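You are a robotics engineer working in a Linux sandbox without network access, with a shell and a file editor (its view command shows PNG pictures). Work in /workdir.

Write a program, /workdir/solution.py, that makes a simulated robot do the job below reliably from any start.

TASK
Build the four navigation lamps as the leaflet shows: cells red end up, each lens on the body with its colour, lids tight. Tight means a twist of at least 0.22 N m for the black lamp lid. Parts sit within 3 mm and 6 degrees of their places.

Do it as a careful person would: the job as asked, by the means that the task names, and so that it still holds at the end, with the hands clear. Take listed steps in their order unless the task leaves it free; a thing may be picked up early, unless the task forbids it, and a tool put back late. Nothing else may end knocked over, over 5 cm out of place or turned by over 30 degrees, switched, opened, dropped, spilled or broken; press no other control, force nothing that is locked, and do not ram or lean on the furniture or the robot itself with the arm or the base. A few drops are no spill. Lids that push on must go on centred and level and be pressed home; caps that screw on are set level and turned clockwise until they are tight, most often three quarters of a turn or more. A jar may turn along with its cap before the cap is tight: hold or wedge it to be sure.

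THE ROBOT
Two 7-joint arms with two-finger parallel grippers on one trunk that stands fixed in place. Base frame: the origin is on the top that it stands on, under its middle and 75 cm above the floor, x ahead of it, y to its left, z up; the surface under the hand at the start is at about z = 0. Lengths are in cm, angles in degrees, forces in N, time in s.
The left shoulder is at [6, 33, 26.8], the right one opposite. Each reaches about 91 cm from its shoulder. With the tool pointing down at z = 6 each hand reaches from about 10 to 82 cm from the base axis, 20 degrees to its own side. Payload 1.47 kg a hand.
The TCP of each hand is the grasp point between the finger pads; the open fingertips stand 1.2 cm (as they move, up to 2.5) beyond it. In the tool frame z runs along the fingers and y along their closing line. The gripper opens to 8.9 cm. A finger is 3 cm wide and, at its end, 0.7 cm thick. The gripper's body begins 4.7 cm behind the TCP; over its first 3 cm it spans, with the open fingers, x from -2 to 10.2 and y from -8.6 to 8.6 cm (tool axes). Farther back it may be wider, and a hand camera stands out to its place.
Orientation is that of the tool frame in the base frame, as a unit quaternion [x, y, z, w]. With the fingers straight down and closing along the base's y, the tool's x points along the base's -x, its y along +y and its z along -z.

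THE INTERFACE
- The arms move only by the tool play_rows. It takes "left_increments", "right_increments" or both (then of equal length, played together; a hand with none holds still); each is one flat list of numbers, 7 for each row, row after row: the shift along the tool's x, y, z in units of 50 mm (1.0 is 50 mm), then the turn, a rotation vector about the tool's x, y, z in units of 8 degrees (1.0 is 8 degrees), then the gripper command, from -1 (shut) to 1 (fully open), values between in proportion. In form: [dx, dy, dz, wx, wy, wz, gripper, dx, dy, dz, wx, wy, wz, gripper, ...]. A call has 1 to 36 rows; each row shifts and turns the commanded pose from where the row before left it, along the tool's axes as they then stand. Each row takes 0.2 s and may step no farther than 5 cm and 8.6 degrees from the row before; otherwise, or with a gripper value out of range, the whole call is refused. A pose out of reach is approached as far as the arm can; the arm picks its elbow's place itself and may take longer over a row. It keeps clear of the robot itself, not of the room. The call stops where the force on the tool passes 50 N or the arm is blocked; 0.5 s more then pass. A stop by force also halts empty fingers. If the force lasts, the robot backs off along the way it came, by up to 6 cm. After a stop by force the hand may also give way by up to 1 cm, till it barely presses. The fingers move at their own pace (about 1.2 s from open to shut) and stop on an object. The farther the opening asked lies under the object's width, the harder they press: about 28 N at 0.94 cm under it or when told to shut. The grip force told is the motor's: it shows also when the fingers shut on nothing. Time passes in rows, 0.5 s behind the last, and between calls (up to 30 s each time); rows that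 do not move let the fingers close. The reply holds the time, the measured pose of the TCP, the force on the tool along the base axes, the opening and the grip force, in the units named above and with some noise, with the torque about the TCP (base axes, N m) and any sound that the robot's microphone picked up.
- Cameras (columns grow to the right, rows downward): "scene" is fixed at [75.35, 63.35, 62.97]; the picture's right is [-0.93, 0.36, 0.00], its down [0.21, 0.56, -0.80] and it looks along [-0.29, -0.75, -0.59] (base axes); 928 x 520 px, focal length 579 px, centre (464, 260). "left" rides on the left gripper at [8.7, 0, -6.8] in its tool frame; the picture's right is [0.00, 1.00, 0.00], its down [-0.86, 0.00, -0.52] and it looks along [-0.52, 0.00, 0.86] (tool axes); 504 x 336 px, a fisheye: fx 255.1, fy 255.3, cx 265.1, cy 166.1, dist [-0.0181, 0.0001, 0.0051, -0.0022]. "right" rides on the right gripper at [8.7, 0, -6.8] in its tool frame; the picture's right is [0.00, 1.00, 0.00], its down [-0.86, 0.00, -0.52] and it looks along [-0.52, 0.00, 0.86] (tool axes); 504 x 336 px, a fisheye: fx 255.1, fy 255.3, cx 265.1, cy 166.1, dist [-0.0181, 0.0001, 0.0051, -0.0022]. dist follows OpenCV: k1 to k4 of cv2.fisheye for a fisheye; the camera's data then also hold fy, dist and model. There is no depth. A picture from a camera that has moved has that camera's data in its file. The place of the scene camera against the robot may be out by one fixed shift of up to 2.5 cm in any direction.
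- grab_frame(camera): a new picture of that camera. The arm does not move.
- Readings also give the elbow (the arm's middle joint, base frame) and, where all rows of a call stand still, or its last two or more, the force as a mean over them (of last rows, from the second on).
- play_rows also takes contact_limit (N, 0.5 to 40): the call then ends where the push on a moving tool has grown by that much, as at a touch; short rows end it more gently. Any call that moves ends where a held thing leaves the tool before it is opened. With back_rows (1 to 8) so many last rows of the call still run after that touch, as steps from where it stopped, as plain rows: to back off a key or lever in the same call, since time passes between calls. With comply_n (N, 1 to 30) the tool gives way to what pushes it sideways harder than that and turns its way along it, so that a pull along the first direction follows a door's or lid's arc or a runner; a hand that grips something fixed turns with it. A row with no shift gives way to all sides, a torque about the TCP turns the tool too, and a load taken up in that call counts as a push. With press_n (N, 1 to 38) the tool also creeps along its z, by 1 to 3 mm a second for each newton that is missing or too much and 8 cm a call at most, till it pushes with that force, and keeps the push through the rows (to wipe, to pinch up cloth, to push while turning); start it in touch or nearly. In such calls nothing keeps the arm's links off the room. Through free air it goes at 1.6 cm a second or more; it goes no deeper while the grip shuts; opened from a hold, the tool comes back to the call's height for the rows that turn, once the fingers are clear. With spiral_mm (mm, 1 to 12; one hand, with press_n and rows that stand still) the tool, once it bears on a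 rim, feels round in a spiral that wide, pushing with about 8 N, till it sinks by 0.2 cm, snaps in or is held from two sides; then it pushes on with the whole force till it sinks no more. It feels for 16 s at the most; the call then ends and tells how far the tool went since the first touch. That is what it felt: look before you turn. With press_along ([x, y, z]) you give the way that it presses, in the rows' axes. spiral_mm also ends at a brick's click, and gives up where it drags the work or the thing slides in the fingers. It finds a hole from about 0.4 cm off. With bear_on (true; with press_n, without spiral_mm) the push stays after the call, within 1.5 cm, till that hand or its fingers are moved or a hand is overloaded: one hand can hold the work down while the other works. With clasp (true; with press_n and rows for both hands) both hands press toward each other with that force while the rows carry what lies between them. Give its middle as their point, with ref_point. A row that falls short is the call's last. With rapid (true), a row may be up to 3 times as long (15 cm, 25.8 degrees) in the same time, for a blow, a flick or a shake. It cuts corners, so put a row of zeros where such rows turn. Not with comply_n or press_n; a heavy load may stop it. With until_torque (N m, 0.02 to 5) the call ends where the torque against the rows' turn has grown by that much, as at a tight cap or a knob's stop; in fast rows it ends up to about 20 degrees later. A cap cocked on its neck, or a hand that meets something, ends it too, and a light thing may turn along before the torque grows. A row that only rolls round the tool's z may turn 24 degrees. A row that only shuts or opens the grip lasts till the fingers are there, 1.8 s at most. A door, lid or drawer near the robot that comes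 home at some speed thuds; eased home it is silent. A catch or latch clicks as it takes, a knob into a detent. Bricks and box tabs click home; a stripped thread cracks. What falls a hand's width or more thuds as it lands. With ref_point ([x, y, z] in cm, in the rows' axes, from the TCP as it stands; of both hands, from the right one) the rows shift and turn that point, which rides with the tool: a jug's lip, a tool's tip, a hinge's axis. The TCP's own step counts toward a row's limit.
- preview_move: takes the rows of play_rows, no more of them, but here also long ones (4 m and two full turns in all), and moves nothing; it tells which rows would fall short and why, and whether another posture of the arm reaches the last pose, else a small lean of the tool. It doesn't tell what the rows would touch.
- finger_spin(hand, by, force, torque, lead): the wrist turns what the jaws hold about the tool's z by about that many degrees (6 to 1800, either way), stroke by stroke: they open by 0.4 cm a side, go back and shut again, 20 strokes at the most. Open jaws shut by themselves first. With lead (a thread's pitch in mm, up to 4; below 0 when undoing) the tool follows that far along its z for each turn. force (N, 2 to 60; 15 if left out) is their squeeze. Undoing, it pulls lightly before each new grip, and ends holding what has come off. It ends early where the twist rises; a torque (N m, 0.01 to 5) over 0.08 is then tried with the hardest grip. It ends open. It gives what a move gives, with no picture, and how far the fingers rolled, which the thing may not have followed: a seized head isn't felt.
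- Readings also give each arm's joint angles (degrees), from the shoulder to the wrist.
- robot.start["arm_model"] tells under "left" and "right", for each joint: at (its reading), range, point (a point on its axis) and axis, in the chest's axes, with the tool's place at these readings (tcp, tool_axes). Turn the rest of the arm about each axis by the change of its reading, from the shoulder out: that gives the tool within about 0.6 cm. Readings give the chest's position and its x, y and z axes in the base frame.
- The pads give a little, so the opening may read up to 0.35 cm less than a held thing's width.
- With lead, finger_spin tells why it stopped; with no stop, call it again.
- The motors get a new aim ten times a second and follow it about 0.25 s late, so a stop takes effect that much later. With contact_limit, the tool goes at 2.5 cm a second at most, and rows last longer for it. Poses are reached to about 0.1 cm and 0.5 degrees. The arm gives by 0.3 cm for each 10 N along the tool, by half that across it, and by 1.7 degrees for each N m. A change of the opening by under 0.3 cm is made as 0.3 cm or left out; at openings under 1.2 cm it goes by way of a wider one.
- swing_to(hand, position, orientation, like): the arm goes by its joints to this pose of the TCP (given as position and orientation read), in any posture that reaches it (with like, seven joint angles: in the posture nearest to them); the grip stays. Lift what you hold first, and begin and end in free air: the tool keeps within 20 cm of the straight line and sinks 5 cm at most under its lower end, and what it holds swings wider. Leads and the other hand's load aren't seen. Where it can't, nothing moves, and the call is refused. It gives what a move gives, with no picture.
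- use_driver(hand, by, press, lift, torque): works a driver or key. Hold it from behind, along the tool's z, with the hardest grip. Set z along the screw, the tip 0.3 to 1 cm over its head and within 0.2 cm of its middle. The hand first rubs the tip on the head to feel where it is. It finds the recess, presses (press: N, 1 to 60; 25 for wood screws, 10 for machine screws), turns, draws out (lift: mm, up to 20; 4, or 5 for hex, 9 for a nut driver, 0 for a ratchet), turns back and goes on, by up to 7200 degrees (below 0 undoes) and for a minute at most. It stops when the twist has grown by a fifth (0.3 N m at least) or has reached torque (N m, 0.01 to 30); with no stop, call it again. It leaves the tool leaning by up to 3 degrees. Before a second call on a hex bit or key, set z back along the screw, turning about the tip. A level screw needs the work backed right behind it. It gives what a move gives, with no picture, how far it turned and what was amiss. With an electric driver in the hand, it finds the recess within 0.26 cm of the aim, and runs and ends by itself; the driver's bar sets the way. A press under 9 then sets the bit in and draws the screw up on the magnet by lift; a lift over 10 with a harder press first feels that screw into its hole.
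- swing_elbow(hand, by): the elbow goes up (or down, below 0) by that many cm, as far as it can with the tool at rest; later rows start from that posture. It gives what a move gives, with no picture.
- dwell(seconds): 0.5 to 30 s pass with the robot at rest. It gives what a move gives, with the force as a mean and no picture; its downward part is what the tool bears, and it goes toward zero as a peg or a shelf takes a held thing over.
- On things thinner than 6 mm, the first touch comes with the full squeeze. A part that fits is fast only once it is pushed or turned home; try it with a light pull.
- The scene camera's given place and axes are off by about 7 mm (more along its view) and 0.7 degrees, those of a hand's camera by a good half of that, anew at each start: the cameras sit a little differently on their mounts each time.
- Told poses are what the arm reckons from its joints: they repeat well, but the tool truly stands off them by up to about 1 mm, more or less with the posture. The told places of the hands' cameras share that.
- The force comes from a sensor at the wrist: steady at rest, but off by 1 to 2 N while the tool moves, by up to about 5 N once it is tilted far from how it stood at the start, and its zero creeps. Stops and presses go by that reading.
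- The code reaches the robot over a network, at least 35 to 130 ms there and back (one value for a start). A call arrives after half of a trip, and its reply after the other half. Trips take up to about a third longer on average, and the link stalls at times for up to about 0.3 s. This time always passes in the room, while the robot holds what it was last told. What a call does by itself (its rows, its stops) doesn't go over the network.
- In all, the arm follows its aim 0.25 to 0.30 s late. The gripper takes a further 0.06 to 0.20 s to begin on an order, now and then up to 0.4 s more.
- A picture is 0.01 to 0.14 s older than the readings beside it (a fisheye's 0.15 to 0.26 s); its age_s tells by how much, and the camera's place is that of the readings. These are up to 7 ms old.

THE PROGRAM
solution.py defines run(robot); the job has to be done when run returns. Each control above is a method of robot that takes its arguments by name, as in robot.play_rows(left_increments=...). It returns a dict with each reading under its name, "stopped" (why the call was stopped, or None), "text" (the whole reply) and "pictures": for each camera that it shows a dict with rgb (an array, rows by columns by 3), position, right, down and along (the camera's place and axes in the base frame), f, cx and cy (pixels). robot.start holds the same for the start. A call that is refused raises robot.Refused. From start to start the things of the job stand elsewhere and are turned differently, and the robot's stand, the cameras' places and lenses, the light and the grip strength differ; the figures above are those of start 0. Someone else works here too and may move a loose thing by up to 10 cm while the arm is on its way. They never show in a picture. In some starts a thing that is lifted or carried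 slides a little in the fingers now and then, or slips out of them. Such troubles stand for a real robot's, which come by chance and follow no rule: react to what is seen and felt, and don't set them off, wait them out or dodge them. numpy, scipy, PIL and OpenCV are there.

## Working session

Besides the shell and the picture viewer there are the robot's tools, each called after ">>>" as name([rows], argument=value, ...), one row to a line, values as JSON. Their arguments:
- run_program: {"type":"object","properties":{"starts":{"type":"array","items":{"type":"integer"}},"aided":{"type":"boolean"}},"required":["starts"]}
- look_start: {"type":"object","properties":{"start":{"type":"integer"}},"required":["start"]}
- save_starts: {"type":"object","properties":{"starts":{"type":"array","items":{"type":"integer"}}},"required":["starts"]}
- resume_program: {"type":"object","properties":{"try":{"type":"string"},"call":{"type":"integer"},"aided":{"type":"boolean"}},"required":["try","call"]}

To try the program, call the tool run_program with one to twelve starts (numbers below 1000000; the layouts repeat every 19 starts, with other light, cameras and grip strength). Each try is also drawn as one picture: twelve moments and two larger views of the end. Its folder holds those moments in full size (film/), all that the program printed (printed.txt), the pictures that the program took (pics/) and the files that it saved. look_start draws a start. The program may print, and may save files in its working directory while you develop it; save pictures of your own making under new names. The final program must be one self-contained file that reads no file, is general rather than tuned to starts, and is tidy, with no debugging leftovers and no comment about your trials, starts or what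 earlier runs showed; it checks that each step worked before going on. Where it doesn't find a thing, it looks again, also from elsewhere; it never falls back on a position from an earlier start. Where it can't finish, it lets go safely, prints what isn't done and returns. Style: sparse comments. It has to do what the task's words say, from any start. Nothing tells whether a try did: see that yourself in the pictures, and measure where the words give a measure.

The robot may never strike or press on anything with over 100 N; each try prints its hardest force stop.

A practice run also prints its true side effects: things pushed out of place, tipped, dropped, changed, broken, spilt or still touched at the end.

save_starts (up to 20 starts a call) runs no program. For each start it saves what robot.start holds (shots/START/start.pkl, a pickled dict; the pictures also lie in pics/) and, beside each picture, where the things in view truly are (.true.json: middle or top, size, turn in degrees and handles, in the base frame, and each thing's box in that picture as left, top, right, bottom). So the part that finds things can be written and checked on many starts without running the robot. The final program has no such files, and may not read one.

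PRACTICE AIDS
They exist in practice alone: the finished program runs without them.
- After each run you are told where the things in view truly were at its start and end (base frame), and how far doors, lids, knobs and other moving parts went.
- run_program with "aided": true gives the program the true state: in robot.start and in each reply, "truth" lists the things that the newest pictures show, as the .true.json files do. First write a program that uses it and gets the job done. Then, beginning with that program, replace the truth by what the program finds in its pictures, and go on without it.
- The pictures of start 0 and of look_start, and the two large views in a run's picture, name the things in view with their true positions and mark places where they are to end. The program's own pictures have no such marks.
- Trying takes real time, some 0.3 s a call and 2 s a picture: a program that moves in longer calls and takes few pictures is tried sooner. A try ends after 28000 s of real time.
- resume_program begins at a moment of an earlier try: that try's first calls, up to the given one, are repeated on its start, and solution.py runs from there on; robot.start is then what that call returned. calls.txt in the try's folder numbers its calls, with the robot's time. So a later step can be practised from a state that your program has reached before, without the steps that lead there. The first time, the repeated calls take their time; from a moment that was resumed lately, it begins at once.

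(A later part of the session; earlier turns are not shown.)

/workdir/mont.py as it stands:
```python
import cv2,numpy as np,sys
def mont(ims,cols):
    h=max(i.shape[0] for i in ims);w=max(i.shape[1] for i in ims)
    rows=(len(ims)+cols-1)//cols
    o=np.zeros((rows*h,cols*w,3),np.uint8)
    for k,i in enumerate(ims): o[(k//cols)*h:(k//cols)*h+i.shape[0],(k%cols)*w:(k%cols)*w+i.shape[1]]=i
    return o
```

```bash
cd /workdir && ls -la . src runs && cat src/a_core.py
```

```text
.:
total 64
drwxr-xr-x  8 agent agent 4096 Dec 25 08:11 .
drwxr-xr-x 22 root  root  4096 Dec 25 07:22 ..
-rw-r--r--  1 agent agent 2764 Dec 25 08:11 dev.py
-rw-r--r--  1 agent agent 1825 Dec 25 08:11 dims.py
-rw-r--r--  1 agent agent 1408 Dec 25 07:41 fit1.py
-rw-r--r--  1 agent agent 1678 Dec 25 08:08 grip.py
-rw-r--r--  1 agent agent  306 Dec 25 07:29 mont.py
drwxr-xr-x  2 agent agent 4096 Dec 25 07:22 pics
-rw-r--r--  1 agent agent 1040 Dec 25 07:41 prof.py
drwxr-xr-x 12 agent agent 4096 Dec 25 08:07 runs
drwxr-xr-x 41 agent agent 4096 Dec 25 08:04 shots
-rw-r--r--  1 agent agent 3534 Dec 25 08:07 solution.py
drwxr-xr-x  2 agent agent 4096 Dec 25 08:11 src
drwxr-xr-x  3 agent agent 4096 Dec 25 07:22 start0
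drwxr-xr-x  2 agent agent 4096 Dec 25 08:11 v

runs:
total 48
drwxr-xr-x 12 agent agent 4096 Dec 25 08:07 .
drwxr-xr-x  8 agent agent 4096 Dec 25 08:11 ..
drwxr-xr-x  4 agent agent 4096 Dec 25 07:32 002_start0
drwxr-xr-x  4 agent agent 4096 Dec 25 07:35 003_start0
drwxr-xr-x  4 agent agent 4096 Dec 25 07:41 004_start0
drwxr-xr-x  4 agent agent 4096 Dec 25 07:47 005_start0
drwxr-xr-x  4 agent agent 4096 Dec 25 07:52 006_start0
drwxr-xr-x  4 agent agent 4096 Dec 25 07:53 007_start0
drwxr-xr-x  4 agent agent 4096 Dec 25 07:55 008_start0
drwxr-xr-x  4 agent agent 4096 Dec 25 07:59 009_start0
drwxr-xr-x  4 agent agent 4096 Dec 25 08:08 011_start24
drwxr-xr-x  4 agent agent 4096 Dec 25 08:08 011_start5

src:
total 64
drwxr-xr-x 2 agent agent  4096 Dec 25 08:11 .
drwxr-xr-x 8 agent agent  4096 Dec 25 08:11 ..
-rw-r--r-- 1 agent agent  5765 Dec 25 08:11 a_core.py
-rw-r--r-- 1 agent agent 19980 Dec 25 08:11 b_vision.py
-rw-r--r-- 1 agent agent  1058 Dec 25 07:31 x1.py
-rw-r--r-- 1 agent agent  1321 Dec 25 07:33 x2.py
-rw-r--r-- 1 agent agent  1185 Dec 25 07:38 x3.py
-rw-r--r-- 1 agent agent  3103 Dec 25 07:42 x4.py
-rw-r--r-- 1 agent agent  1873 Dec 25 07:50 x5.py
-rw-r--r-- 1 agent agent  1278 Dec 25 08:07 x6.py
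-rw-r--r-- 1 agent agent  2256 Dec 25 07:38 x_base.py
"""Builds the four navigation lamps in the leaflet's order: cells, LED rings, lenses, lids.

Lengths are in cm and angles in degrees. Everything is located with the hand cameras, by fitting
the outlines of cylinders to the pictures; each camera's mount is calibrated on the lamp rack.
"""
import itertools
from collections import namedtuple
from dataclasses import dataclass, replace

import cv2
import numpy as np
from scipy.ndimage import gaussian_filter1d, maximum_filter
from scipy.spatial.transform import Rotation

UP = np.array([0.0, 0.0, 1.0])
COLOURS = ("red", "green", "yellow", "white")

# seat: height of its foot in the lamp; entry: height at which its foot first meets the lamp;
# bite: how far below its top the fingertips take it; marks: circles on its top (radius, rise).
Shape = namedtuple("Shape", "radius height seat entry bite marks")
SHAPES = {
    "cell": Shape(0.70, 4.90, 2.0, 5.6, 0.95, ((0.25, 0.1),)),
    "ring": Shape(1.90, 1.20, 7.0, 11.0, 0.95, ()),
    "lens": Shape(2.60, 4.60, 5.2, 5.6, 2.40, ((2.2, 0.0),)),
    "lid": Shape(2.70, 1.20, 9.8, 11.0, 1.00, ()),
}
CELL_RED_FROM = 3.3
BOARD_TOP, HOLDER_TOP, PLATE_TOP = 0.9, 2.4, 1.0


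def unit(v):
    return v / (np.linalg.norm(v, axis=-1, keepdims=True) + 1e-12)


def turn(axis, degrees):
    return Rotation.from_rotvec(unit(np.asarray(axis, float)) * np.radians(degrees)).as_matrix()


def angle(a, b):
    return float(np.degrees(np.arccos(np.clip(unit(a) @ unit(b), -1, 1))))


def tipping(a, b):
    """The least rotation that takes direction a to direction b."""
    axis = np.cross(a, b)
    return turn(axis if np.linalg.norm(axis) > 1e-9 else across(a)[0], angle(a, b))


def across(axis):
    u = unit(np.cross(axis, UP if abs(axis[2]) < 0.9 else (0.0, 1.0, 0.0)))
    return u, np.cross(axis, u)


def heading(degrees):
    return np.array([np.cos(np.radians(degrees)), np.sin(np.radians(degrees)), 0.0])


def ramp(x, low, high):
    return np.clip((x - low) / (high - low), 0, 1)


def radials(axis, count):
    u, v = across(axis)
    t = (np.arange(count) + 0.5) * 2 * np.pi / count
    return np.outer(np.cos(t), u) + np.outer(np.sin(t), v)


@dataclass
class Cylinder:
    centre: np.ndarray
    axis: np.ndarray
    radius: float
    height: float

    @property
    def top(self):
        return self.centre + self.axis * self.height / 2

    @property
    def foot(self):
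        return self.centre - self.axis * self.height / 2

    @property
    def drop(self):
        """How far it reaches below its centre."""
        up = min(1.0, abs(self.axis[2]))
        return up * self.height / 2 + np.sqrt(1 - up * up) * self.radius

    def distance(self, points):
        d = points - self.centre
        along = d @ self.axis
        out = np.sqrt(np.maximum((d * d).sum(-1) - along ** 2, 0)) - self.radius
        past = np.abs(along) - self.height / 2
        return np.hypot(np.maximum(out, 0), np.maximum(past, 0)) + np.minimum(np.maximum(out, past), 0)

    def hides(self, points, eye, margin):
        o, d = points - self.centre, eye - points
        oa, da = o @ self.axis, d @ self.axis + 1e-9
        a = (d * d).sum(-1) - da ** 2 + 1e-9
        b = (o * d).sum(-1) - oa * da
        disc = b * b - a * ((o * o).sum(-1) - oa ** 2 - (self.radius + margin) ** 2)
        root = np.sqrt(np.maximum(disc, 0))
        half = self.height / 2 + margin
        t0, t1 = (-half - oa) / da, (half - oa) / da
        enter = np.maximum(np.maximum((-b - root) / a, np.minimum(t0, t1)), 0)
        leave = np.minimum(np.minimum((-b + root) / a, np.maximum(t0, t1)), 1)
        return (disc > 0) & (enter < leave)


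def column(xy, radius, z0, z1):
    return Cylinder(np.array([xy[0], xy[1], (z0 + z1) / 2]), UP, radius, z1 - z0)


@dataclass(eq=False)
class Part(Cylinder):
    """A loose part; its axis points to the end that is up in the finished lamp."""
    kind: str
    colour: str
    __eq__, __hash__ = object.__eq__, object.__hash__

    @staticmethod
    def make(kind, colour, centre, axis=UP):
        shape = SHAPES[kind]
        return Part(np.array(centre, float), np.array(axis, float), shape.radius, shape.height, kind, colour)

    @property
    def shape(self):
        return SHAPES[self.kind]

    @property
    def name(self):
        return f"{self.colour} lens" if self.kind == "lens" else self.kind

    def moved(self, centre, axis=None):
        return replace(self, centre=np.array(centre, float), axis=self.axis if axis is None else unit(axis))

    def to_world(self, pose):
        return self.moved(pose[0] + pose[1] @ self.centre, pose[1] @ self.axis)

    def to_tool(self, pose):
        return self.moved((self.centre - pose[0]) @ pose[1], self.axis @ pose[1])


def fingertip(opening):
    """How far the fingertips stand beyond the TCP: the fingers swing on 5.5 cm links."""
    return float(np.sqrt(5.5 ** 2 - (opening / 2 - 0.9) ** 2) - 3.0)


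def finger_boxes(opening):
    """Boxes (low corner, high corner) round both fingers, in the tool frame."""
    t, y = fingertip(opening), opening / 2
    one = np.array([[[-1.5, y, t - 1.4], [1.5, y + 0.75, t]],
                    [[-1.5, y, t - 4.0], [1.5, y + 1.2, t - 1.4]],
                    [[-1.6, y + 0.1, t - 6.2], [1.6, y + 2.6, t - 3.9]],
                    [[-1.2, y + 1.0, -8.5], [1.2, y + 4.2, t - 5.6]]])
    return np.concatenate([one, np.sort(one * (1, -1, 1), axis=1)])


HAND_BOXES = np.array([[[-2.1, -4.5, -8.0], [2.1, 4.5, -4.7]],
                       [[-3.8, -5.0, -15.0], [3.8, 5.0, -8.0]],
                       [[-5.9, -1.9, -11.8], [-3.8, 1.9, -7.4]],
                       [[7.0, -1.7, -9.2], [10.6, 1.7, -4.7]],
                       [[3.8, -0.8, -13.5], [8.0, 0.8, -8.5]],
                       [[-4.6, -4.6, -29.0], [4.6, 4.6, -15.0]]])
```

```bash
cd /workdir && cat src/b_vision.py && cat dev.py && cat src/x_base.py
```

```text
# ---------------------------------------------------------------- pictures

class Camera:
    """What is learnt about one hand camera: the error of its mount and its colour cast."""

    def __init__(self):
        self.shift, self.twist, self.gains = np.zeros(3), np.eye(3), np.ones(3, np.float32)


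class Shot:
    """One fisheye picture, with the pose and opening of the hand that took it."""

    def __init__(self, picture, camera, pose, opening):
        self.camera, self.pose, self.boxes = camera, pose, finger_boxes(opening)
        self.raw = np.asarray(picture["rgb"], np.float32)
        self.told = np.array(picture["position"], float)
        u, _, vt = np.linalg.svd(np.column_stack([picture["right"], picture["down"], picture["along"]]))
        self.told_axes = u @ vt
        self.focal = np.array([picture["f"], picture["fy"]])
        self.middle = np.array([picture["cx"], picture["cy"]])
        self.dist = np.r_[np.asarray(picture["dist"], float)[::-1], 1.0]
        self.maps, self.load = {}, None

    @property
    def eye(self):
        return self.told + self.told_axes @ self.camera.shift

    @property
    def axes(self):
        return self.told_axes @ self.camera.twist

    def project(self, points):
        q = (points - self.eye) @ self.axes
        r = np.hypot(q[..., 0], q[..., 1]) + 1e-12
        t = np.minimum(np.arctan2(r, q[..., 2]), 1.5)
        return q[..., :2] * (t * np.polyval(self.dist, t * t) / r)[..., None] * self.focal + self.middle

    def ray(self, pixels):
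        m = (np.asarray(pixels, float) - self.middle) / self.focal
        d = np.linalg.norm(m, axis=-1, keepdims=True) + 1e-12
        t = d
        for _ in range(4):
            t = d / np.polyval(self.dist, t * t)
        return np.concatenate([m / d * np.sin(t), np.cos(t)], -1) @ self.axes.T

    def on_level(self, pixel, z):
        d = self.ray(pixel)
        return self.eye + d * (z - self.eye[2]) / min(d[2], -1e-3)

    def sees(self, points, solids=(), margin=0.1):
        uv = self.project(points)
        rows, cols = self.raw.shape[:2]
        ok = (uv[:, 0] > 4) & (uv[:, 0] < cols - 5) & (uv[:, 1] > 4) & (uv[:, 1] < rows - 20)
        ok &= np.linalg.norm((uv - self.middle) / self.focal, axis=1) < 0.98
        rest = np.flatnonzero(ok & (uv[:, 1] > 0.55 * rows))
        if len(rest):
            start = (points[rest] - self.pose[0]) @ self.pose[1]
            way = (self.eye - self.pose[0]) @ self.pose[1] - start + 1e-9
            t = (self.boxes[:, :, None] + np.array([-1, 1])[:, None, None] * (0.1, -0.03, 0.1) - start) / way
            ok[rest] = ~(np.maximum(t.min(1).max(-1), 0.02) < t.max(1).min(-1)).any(0)
        for solid in solids:
            if ok.any():
                ok &= ~solid.hides(points, self.eye, margin)
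        return ok

    def sample(self, name, uv):
        flat = uv.reshape(-1, uv.shape[-2], 2).astype(np.float32)
        image = self.map(name)
        out = cv2.remap(image, flat, None, cv2.INTER_LINEAR, borderMode=cv2.BORDER_REPLICATE)
        return out.reshape(uv.shape[:-1] + image.shape[2:])

    def map(self, name):
        if not self.maps:
            self.maps = colour_maps(self.raw * self.camera.gains)
        return self.maps[name]

    def plan_view(self, name, points):
        """A map sampled at a grid of points, NaN where they are out of view."""
        seen = self.sees(points.reshape(-1, 3), [self.load] if self.load else ()).reshape(points.shape[:2])
        return np.where(seen, self.sample(name, self.project(points)), np.nan)


def colour_maps(rgb):
    """The picture, and for each colour of the scene how well each pixel matches it (0 to 1)."""
    soft = cv2.GaussianBlur(rgb, (0, 0), 0.7)
    r, g, b = (soft[..., i] + 8 for i in range(3))
    warm, cool = np.log(r / g), np.log(b / g)
    value = soft.max(2)
    level = 100 * value / max(60.0, float(np.percentile(value[::4, ::4], 70)))
    grey = 1 - ramp(np.hypot(warm, cool), 0.16, 0.28)
    red = ramp(warm, 0.45, 0.75) * ramp(cool + warm * 0.5, -0.45, -0.15)
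    blue = ramp(cool, 0.27, 0.45) * (1 - ramp(warm, 0.3, 0.6))
    maps = dict(
        rgb=rgb, value=rgb.max(2), pale=rgb.min(2), red=red, blue=blue,
        green=ramp(-warm, 0.25, 0.55) * ramp(-cool, 0.1, 0.3),
        yellow=ramp(-cool - 0.7 * warm, 0.55, 0.85) * ramp(warm, -0.1, 0.1),
        white=grey * ramp(level, 40, 55),
        black=(1 - ramp(np.hypot(warm, cool), 0.2, 0.32) * ramp(level, 22, 36)) * (1 - ramp(level, 58, 76)),
        table=ramp(-warm, 0.12, 0.22) * (1 - ramp(np.abs(cool - 0.12), 0.14, 0.24)) * ramp(level, 25, 40),
        wood=ramp(-cool, 0.22, 0.34) * (1 - ramp(-cool - 0.7 * warm, 0.5, 0.7)) * ramp(warm, 0.08, 0.16)
        * (1 - ramp(warm, 0.45, 0.6)) * ramp(level, 45, 60),
        led=ramp(-cool, 0.12, 0.4) * ramp(level, 60, 80) * (1 - ramp(warm, 0.3, 0.5)))
    maps["cell"] = np.maximum(np.maximum(red, blue), ramp(np.minimum(warm, 0.4) + np.minimum(cool, 0.1) * 2, 0.15, 0.3)
                              * ramp(warm, 0.05, 0.15))
    return {name: np.ascontiguousarray(m, np.float32) for name, m in maps.items()}


# ---------------------------------------------------------------- outline fitting

def rim(centre, axis, radius, count):
    """Points, tangents and outward directions of a circle."""
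    out = radials(axis, count)
    return np.stack([centre + radius * out, np.cross(axis, out), out])


def flanks(solid, eye, count):
    """The same for the two straight sides of a cylinder's silhouette."""
    d = eye - solid.centre
    d = d - (d @ solid.axis) * solid.axis
    reach = np.linalg.norm(d)
    if reach < 1.3 * solid.radius:
        return np.zeros((3, 0, 3))
    c, side = solid.radius / reach, np.cross(solid.axis, d / reach)
    out = np.repeat([c * d / reach + s * np.sqrt(1 - c * c) * side for s in (-1, 1)], count, axis=0)
    along = np.tile(np.linspace(-0.4, 0.4, count), 2)[:, None] * solid.height * solid.axis
    return np.stack([solid.centre + along + solid.radius * out, np.broadcast_to(solid.axis, out.shape), out])


def facing(line, eye):
    return (line[2] * unit(eye - line[0])).sum(1)


def silhouette(solid, eye, count=28):
    lines = [flanks(solid, eye, int(np.clip(solid.height / solid.radius * count / 7, 2, count / 2)))]
    for end, sign in ((solid.top, 1), (solid.foot, -1)):
        line = rim(end, solid.axis, solid.radius, count)
        lines.append(line[:, (facing(line, eye) > 0) != (sign * solid.axis @ (eye - end) > 0)])
    return np.concatenate(lines, 1)


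def outline(part, eye):
    """The silhouette of a part and the edges that show within it."""
    count = 24 if part.kind == "cell" else 48
    lines = [silhouette(part, eye, count)]
    sign = 1 if part.axis @ (eye - part.centre) > 0 else -1
    end = part.top if sign > 0 else part.foot
    if sign * part.axis @ unit(eye - end) > 0.25:
        line = rim(end, part.axis, part.radius, count)
        if part.kind != "cell":
            lines.append(line[:, facing(line, eye) > 0])
        if sign > 0 or part.kind == "lens":
            lines += [rim(end + rise * part.axis, part.axis, r, count if r > 1 else 12) for r, rise in part.shape.marks]
    if part.kind == "cell":
        line = rim(part.foot + CELL_RED_FROM * part.axis, part.axis, part.radius, count)
        lines.append(line[:, facing(line, eye) > 0.2])
    return np.concatenate(lines, 1)


def normals(shot, line):
    """Pixels of an outline, their outward normals, and how far each moves outward per cm of shift."""
    uv = shot.project(line[0])
    slope = (shot.project(line[0][None] + 0.01 * np.eye(3)[:, None]) - uv) / 0.01
    t = np.einsum("knc,nk->nc", slope, line[1])
    n = unit(np.column_stack([t[:, 1], -t[:, 0]]))
    gain = np.einsum("knc,nc->nk", slope, n)
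    flip = np.where((gain * line[2]).sum(1) < 0, -1, 1)[:, None]
    return uv, n * flip, gain * flip


def find_edges(shot, line, name, sign, reach, least):
    """Searches across an outline for edges; gives the points, gains, offsets (px) and which were found."""
    if not line.shape[1]:
        return line[0], line[0], np.zeros(0), np.zeros(0, bool)
    uv, n, gain = normals(shot, line)
    steps = np.arange(-reach - 2.5, reach + 2.51, 0.5)
    profile = shot.sample(name, uv[:, None] + steps[:, None] * n[:, None])
    slope = 2 * gaussian_filter1d(profile, 1.4, axis=1, order=1, mode="nearest")
    slope = np.linalg.norm(slope, axis=2) if slope.ndim == 3 else slope * sign
    peak = (slope[:, 1:-1] >= slope[:, :-2]) & (slope[:, 1:-1] > slope[:, 2:]) & (np.abs(steps[1:-1]) <= reach)
    worth = np.where(peak, slope[:, 1:-1], 0) / (1 + (steps[1:-1] / reach) ** 2)
    i, k = np.arange(len(uv)), 1 + worth.argmax(1)
    a, b, c = slope[i, k - 1], slope[i, k], slope[i, k + 1]
    offset = steps[k] + 0.25 * np.clip((a - c) / np.minimum(a - 2 * b + c, -1e-6), -1, 1)
    return line[0], gain, offset, peak[i, k - 1] & (b > least)


def robust_step(rows, offsets, scale, prior, pull):
    """Least squares with outliers weighted down; prior holds the inverse spread of each unknown."""
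    step = np.zeros(rows.shape[1])
    for spread in (4 * scale, 2 * scale, scale, scale):
        w = 1 / (1 + ((offsets - rows @ step) / spread) ** 2) / max(1.0, 2 * scale) ** 2
        step = np.linalg.solve(rows.T @ (rows * w[:, None]) + np.diag(prior ** 2),
                               rows.T @ (w * offsets) + prior ** 2 * pull)
    return step


def solids_for(shot, solids, part):
    """Those solids that may hide the part in this picture."""
    way = unit(part.centre - shot.eye)
    near = []
    for solid in list(solids) + ([shot.load] if shot.load else []):
        d = solid.centre - shot.eye
        if np.linalg.norm(d - (d @ way) * way) < np.hypot(solid.radius, solid.height / 2) + 3.6:
            near.append(solid)
    return near


def paint(part):
    return {"cell": "cell", "lid": "black"}.get(part.kind, part.colour)


def fit_part(part, shots, solids, coarse=(), fine=(2.0, 1.5, 1.5), spread=(1.0, 20.0)):
    """Refines a pose on the part's colour (coarse reaches, px), then on all its edges (fine reaches)."""
    start, prior = part, 1 / np.r_[[spread[0]] * 3, [np.radians(spread[1])] * 3]
    near = [solids_for(shot, solids, part) for shot in shots]
    found = 0.0
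    for stage, reach in enumerate(tuple(coarse) + tuple(fine)):
        rows, offsets, total = [np.zeros((0, 6))], [np.zeros(0)], 0
        for shot, hiding in zip(shots, near):
            rough = stage < len(coarse)
            line = silhouette(part, shot.eye) if rough else outline(part, shot.eye)
            line = line[:, shot.sees(line[0], hiding)]
            points, gain, offset, ok = find_edges(shot, line, *((paint(part), -1, reach, 0.06) if rough else
                                                                ("rgb", 0, reach, 4.0)))
            rows.append(np.hstack([gain, np.cross(points - part.centre, gain)])[ok])
            offsets.append(offset[ok])
            total += len(ok)
        rows, offsets = np.concatenate(rows), np.concatenate(offsets)
        if len(offsets) < 8:
            return part, 0.0
        pull = np.r_[start.centre - part.centre, np.cross(part.axis, start.axis)]
        step = robust_step(rows, offsets, max(0.35, reach / 4), prior, pull)
        part = part.moved(part.centre + step[:3], part.axis + np.cross(step[3:], part.axis))
        found = np.sum(np.abs(offsets - rows @ step) < 0.7) / total
    return part, float(found)


def contrast(part, shot, solids):
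    """How much more the part's colour shows just inside its silhouette than outside; None if hidden."""
    line = silhouette(part, shot.eye, 16)
    seen = shot.sees(line[0], solids)
    if seen.mean() < 0.45:
        return None
    uv, n, _ = normals(shot, line[:, seen])
    depth = np.clip(0.28 * shot.focal[0] / np.linalg.norm(part.centre - shot.eye), 1.8, 5.0)
    inside, outside = shot.sample(paint(part), np.stack([uv - depth * n, uv + depth * n]))
    score = float(np.mean(inside - 0.8 * outside))
    if part.kind == "cell":
        toward = unit(np.cross(part.axis, np.cross(shot.eye - part.centre, part.axis))) * part.radius
        spots = shot.project(part.foot + toward + np.outer([2.0, 2.7, 3.8, 4.4], part.axis))[None]
        red, blue = shot.sample("red", spots)[0], shot.sample("blue", spots)[0]
        score += 0.25 * float(np.mean((blue - red) * (1, 1, -1, -1)) - 1) * (angle(part.axis, shot.eye - part.centre) > 15)
    return score


def likeness(part, shots, solids):
    """The mean contrast over the pictures that show the part, and their number."""
    scores = [s for s in (contrast(part, shot, solids_for(shot, solids, part)) for shot in shots) if s is not None]
    return (float(np.mean(scores)) if scores else 0.0), len(scores)


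# ---------------------------------------------------------------- the rack

class Rack:
    """The plate with the four lamp bodies, and the parts that sit in them."""
    SPOTS = np.array([[-6.0, -5.0, 0], [-6.0, 5.0, 0], [6.0, -5.0, 0], [6.0, 5.0, 0]])
    WELL, TOP, POST = 1.18, 5.6, 11.0

    def __init__(self):
        self.origin, self.yaw = np.zeros(3), 0.0
        self.colours = [None] * 4
        self.filled = {}

    def spot(self, lamp, side=0):
        return self.origin + turn(UP, self.yaw) @ (self.SPOTS[lamp] + (side * self.WELL, 0, 0))

    def seated(self, seat, colour=None):
        kind, lamp, side = seat
        shape = SHAPES[kind]
        return Part.make(kind, colour or self.filled[seat], self.spot(lamp, side) + (shape.seat + shape.height / 2) * UP)

    def solids(self, skip=None):
        out = []
        for lamp in range(4):
            spot = self.spot(lamp)
            out.append(column(spot, 2.55, spot[2] + 1.7, spot[2] + 5.2))
            out.append(column(spot, 2.15, spot[2] + 5.2, spot[2] + self.TOP))
            out.append(column(spot, 0.25, spot[2] + self.TOP, spot[2] + self.POST))
        return out + [self.seated(seat) for seat in self.filled if seat != skip]

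    def outline(self, shot):
        """Visible edges of the bodies, each with its outward direction toward the brighter side."""
        eye, solids, lines = shot.eye, self.solids(), []
        for lamp in range(4):
            spot = self.spot(lamp)
            foot = rim(spot + 1.05 * UP, UP, 2.93, 36)
            shoulder = rim(spot + 5.2 * UP, UP, 2.55, 36)
            low, high = rim(spot + 2.6 * UP, UP, 2.57, 30), rim(spot + 3.35 * UP, UP, 2.57, 30)
            low[2] *= -1
            own = [foot[:, facing(foot, eye) > 0], shoulder[:, facing(shoulder, eye) < -0.05],
                   flanks(column(spot, 2.55, spot[2] + 3.6, spot[2] + 5.2), eye, 4),
                   low[:, facing(low, eye) < -0.35], high[:, facing(high, eye) > 0.35]]
            own += [rim(self.spot(lamp, side) + self.TOP * UP, UP, 0.725, 20) for side in (-1, 1)
                    if ("cell", lamp, side) not in self.filled]
            line = np.concatenate(own, 1)
            body = solids[3 * lamp:3 * lamp + 2]
            others = solids[:3 * lamp] + solids[3 * lamp + 2:] + ([shot.load] if shot.load else [])
            seen = shot.sees(line[0], solids_for(shot, others, body[0]), 0.08)
            lines.append(line[:, seen & ~body[0].hides(line[0], eye, -0.05) & ~body[1].hides(line[0], eye, -0.05)])
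        return np.concatenate(lines, 1)

    def fit(self, shots, reaches=(4, 2.5, 1.5, 1.5), calibrate=False):
        """Fits its place, and on request the camera's mount; gives the share of edges that agree."""
        camera, loose = shots[0].camera, 1.0 if calibrate else 1e4
        prior = np.r_[0.3, 0.3, 1.0 if calibrate else 8.0, 3.0, np.full(3, 2.0 * loose), np.full(3, 80.0 * loose)]
        found = 0.0
        for reach in reaches:
            rows, offsets, total = [], [], 0
            for shot in shots:
                points, gain, offset, ok = find_edges(shot, self.outline(shot), "value", 1, reach, 2.5)
                rows.append(np.column_stack([gain, np.cross(points - self.origin, gain)[:, 2], -gain @ shot.told_axes,
                                             -np.cross(points - shot.eye, gain) @ shot.told_axes])[ok])
                offsets.append(offset[ok])
                total += len(ok)
            rows, offsets = np.concatenate(rows), np.concatenate(offsets)
            if len(offsets) < 30:
                return 0.0
            pull = np.r_[0, 0, -self.origin[2], 0, -camera.shift, -Rotation.from_matrix(camera.twist).as_rotvec()]
            step = robust_step(rows, offsets, max(0.3, reach / 5), prior, pull * np.r_[[1] * 4, [calibrate] * 6])
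            self.origin, self.yaw = self.origin + step[:3], self.yaw + np.degrees(step[3])
            if calibrate:
                camera.shift = camera.shift + step[4:7]
                camera.twist = Rotation.from_rotvec(step[7:]).as_matrix() @ camera.twist
            found = np.sum(np.abs(offsets - rows @ step) < 0.7) / total
        return float(found)

    def search(self, shots, known=False):
        """Looks for a pale plate with four dark feet in a plan view; gives how well the best place matches."""
        grid = ground_grid(1.2, 0.5)
        views = np.array([shot.plan_view("pale", grid) for shot in shots])
        seen = ~np.isnan(views).all(0)
        pale = np.nan_to_num(views).max(0)
        pale = np.where(seen, pale, np.median(pale[seen])).astype(np.float32)
        x, y = np.meshgrid(*[np.arange(-34, 35) * 0.5] * 2, indexing="ij")
        best = (-1.0, None, None)
        for yaw in range(0, 180, 3):
            c, s, _ = heading(yaw)
            u, v = np.abs(c * x + s * y), np.abs(c * y - s * x)
            plate = (u < 11.3) & (v < 10.0)
            model = np.where(np.hypot(u - 6, v - 5) < 2.9, -2.0, np.where(plate, 1.0, -0.3))
            used = (u < 12.8) & (v < 11.5)
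            model = ((model - model[used].mean()) * used).astype(np.float32)
            match = cv2.filter2D(pale, -1, model)
            mean = cv2.filter2D(pale, -1, (used / used.sum()).astype(np.float32))
            power = cv2.filter2D(pale * pale, -1, used.astype(np.float32)) - used.sum() * mean ** 2
            match /= np.sqrt((np.maximum(power, 0) + used.sum() * 200.0) * (model ** 2).sum())
            i, j = np.unravel_index(match.argmax(), match.shape)
            if match[i, j] > best[0]:
                best = (float(match[i, j]), grid[i, j] * (1, 1, 0), yaw)
        self.origin = best[1]
        self.yaw = self.yaw + (best[2] - self.yaw + 90) % 180 - 90 if known else float(best[2])
        return best[0]

    def balance(self, shots):
        """Sets the camera's colour gains so that the plate is grey."""
        spots = np.array([(x, y, PLATE_TOP) for x in np.linspace(-10, 10, 15) for y in np.linspace(-8, 8, 13)
                          if np.hypot(abs(x) - 6, abs(y) - 5) > 3.8]) @ turn(UP, self.yaw).T + self.origin
        pixels = []
        for shot in shots:
            uv = np.round(shot.project(spots[shot.sees(spots, self.solids(), 0.6)])).astype(int)
            pixels.append(shot.raw[uv[:, 1], uv[:, 0]] + 1)
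        pixels = np.concatenate(pixels)
        shots[0].camera.gains = np.median(pixels[:, 1:2] / pixels, axis=0).astype(np.float32)
        for shot in shots:
            shot.maps = {}

    def read_colours(self, shots):
        votes = np.zeros((4, 4))
        for lamp, shot in itertools.product(range(4), shots):
            band = rim(self.spot(lamp) + 2.97 * UP, UP, 2.6, 40)
            points = band[0][(facing(band, shot.eye) > 0.35) & shot.sees(band[0], self.solids(), 0.0)]
            if len(points):
                votes[lamp] += [shot.sample(c, shot.project(points)[None]).sum() for c in COLOURS]
        votes /= votes.sum(1, keepdims=True) + 1e-6
        order = max(itertools.permutations(range(4)), key=lambda p: votes[range(4), p].sum())
        self.colours = [COLOURS[i] for i in order]


def ground_grid(z, step):
    x, y = np.meshgrid(np.arange(10, 86, step), np.arange(-70, 70, step), indexing="ij")
    return np.stack([x, y, np.full_like(x, z)], -1)
import numpy as np, cv2, pickle
from scipy.spatial.transform import Rotation as Rot
from mont import mont
class V:
    def __init__(s,pic,cal=np.zeros(6)):
        s.rgb=pic['rgb']; s.p0=np.array(pic['position'],float)
        R=np.c_[pic['right'],pic['down'],pic['along']]; u,_,vt=np.linalg.svd(R); s.R0=u@vt
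        s.f=np.array([pic['f'],pic.get('fy',pic['f'])]); s.c=np.array([pic['cx'],pic['cy']]); s.k=pic.get('dist'); s.set(cal)
    def set(s,cal):
        s.p=s.p0+s.R0@cal[:3]; s.R=s.R0@Rot.from_rotvec(cal[3:6]).as_matrix()
    def proj(s,P):
        q=(P-s.p)@s.R
        if s.k is None: return q[...,:2]/q[...,2:]*s.f+s.c
        r=np.hypot(q[...,0],q[...,1])+1e-12; t=np.arctan2(r,q[...,2]); t2=t*t; k=s.k
        d=t*(1+t2*(k[0]+t2*(k[1]+t2*(k[2]+t2*k[3]))))
        return q[...,:2]*(d/r)[...,None]*s.f+s.c
    def ortho(s,x0,x1,y0,y1,z,res=20):
        X,Y=np.meshgrid(np.arange(x0,x1,1/res),np.arange(y0,y1,1/res),indexing='ij')
        uv=s.proj(np.stack([X,Y,np.full_like(X,z)],-1)).astype(np.float32)
        return cv2.remap(s.rgb,uv[...,0],uv[...,1],cv2.INTER_CUBIC)
def load(run,cam=None):
    return [(t,c,r['pictures'][c]) for t,c,r in pickle.load(open(run+'/log.pkl','rb')) if cam in (None,c)]
from scipy.optimize import least_squares
from scipy.ndimage import gaussian_filter1d
def samp(img,uv):
    sh=uv.shape[:-1]; uv=uv.reshape(-1,1,2).astype(np.float32)
    from scipy.ndimage import map_coordinates
    return map_coordinates(img,[uv[:,0,1],uv[:,0,0]],order=1,mode='nearest').reshape(sh)
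def edge(v,img,P,T,O,reach,sign):
    uv=v.proj(P); t=v.proj(P+.01*T)-uv; n=np.c_[t[:,1],-t[:,0]]; n/=np.linalg.norm(n,axis=1)[:,None]+1e-12
    n*=np.sign(((v.proj(P+.01*O)-uv)*n).sum(1))[:,None]
    s=np.arange(-reach-2,reach+2.01,.25)
    pr=samp(img,uv[:,None]+s[None,:,None]*n[:,None]); g=gaussian_filter1d(pr,2.5,axis=1,order=1)*4
    g=np.abs(g) if sign==0 else g*sign
    k=8+np.argmax(g[:,8:-8],1); i=np.arange(len(k))
    a,b,c=g[i,k-1],g[i,k],g[i,k+1]; ok=(b>a)&(b>c)
    d=s[k]+.25*np.clip(.5*(a-c)/(a-2*b+c-1e-9),-1,1)
    ok&=(uv[:,0]>30)&(uv[:,0]<498)&(uv[:,1]>4)&(uv[:,1]<210)
    return uv+d[:,None]*n,n,b*ok
def circ(c,r,n=24):
    a=np.arange(n)*2*np.pi/n; o=np.c_[np.cos(a),np.sin(a),0*a]
    return c+r*o,np.c_[-o[:,1],o[:,0],0*a],o
def lib(*files):
    import types,sys
    m=types.ModuleType('L'); sys.modules['L']=m
    exec(compile(''.join(open('src/'+f+'.py').read() for f in files),'lib','exec'),m.__dict__); return m
def shots_from(L,run,cam,camera,tags=None,w=8.9):
    Rc=np.c_[[0,1,0],[-.8562,0,-.5168],[-.5168,0,.8562]]; o=[]
    for t,c,p in load(run,cam):
        if tags is None or t in tags:
            v=V(p); R=v.R0@Rc.T; s=L.Shot(p,camera,(v.p0-R@[8.65,0,-6.75],R),w); s.tag=t; o.append(s)
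    return o
import pickle, time
import numpy as np
import cv2
from scipy.spatial.transform import Rotation as Rot

DOWN = np.diag([-1.0, 1.0, -1.0])
def rz(d): return Rot.from_euler('z', d, degrees=True).as_matrix()
def down(yaw, pitch=0): return rz(yaw) @ DOWN @ Rot.from_euler('y', pitch, degrees=True).as_matrix()

class X:
    def __init__(s, robot):
        s.r = robot; s.last = robot.start; s.g = {'left': 1.0, 'right': 1.0}; s.log = []
    def pose(s, h):
        return np.array(s.last[h + '_position'], float), Rot.from_quat(s.last[h + '_orientation']).as_matrix()
    def rows(s, h, p, R, step=4.5, turn=8.0):
        p0, R0 = s.pose(h)
        R = R0 if R is None else R
        rv = Rot.from_matrix(R0.T @ R).as_rotvec()
        n = max(1, int(np.ceil(max(np.linalg.norm(p - p0) / step, np.degrees(np.linalg.norm(rv)) / turn))))
        out = []
        for i in range(n):
            Ri = R0 @ Rot.from_rotvec(rv * i / n).as_matrix()
            out.append(list(Ri.T @ (p - p0) / n / 5) + list(np.degrees(rv) / n / 8) + [s.g[h]])
        return out
    def play(s, h, rows, **k):
        for i in range(0, len(rows), 36):
            t = time.time()
            s.last = s.r.play_rows(**{h + '_increments': [float(v) for r in rows[i:i + 36] for v in r]}, **k)
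            if s.last['stopped']: print('STOP', s.last['stopped']); break
        return s.last
    def go(s, h, p, R=None, step=4.5, turn=8.0, **k):
        p = np.array(p, float)
        s.play(h, s.rows(h, p, R, step, turn) + ([] if k else [[0]*6+[s.g[h]]]*2), **k)
        q, Q = s.pose(h)
        print(h, 't', s.last['time_s'], 'at', q, 'err', np.round(q - p, 2), 'ang', None if R is None else np.round(np.degrees(Rot.from_matrix(Q.T @ R).as_rotvec()), 2), 'F', s.last[h + '_contact_force'], 'w', s.last[h + '_gripper_width'], np.round(s.last[h + '_joint angles']).astype(int), s.last[h+'_elbow'])
    def grip(s, h, g):
        s.g[h] = g
        s.play(h, [[0] * 6 + [g]])
        print('grip', g, s.last['time_s'], s.last[h + '_gripper_width'], s.last[h + '_grip_force'], s.last[h + '_contact_force'])
    def look(s, c, tag=''):
        r = s.r.grab_frame(camera=c)
        s.log.append((tag, c, r))
        return r
    def save(s):
        pickle.dump(s.log, open('log.pkl', 'wb'))
```

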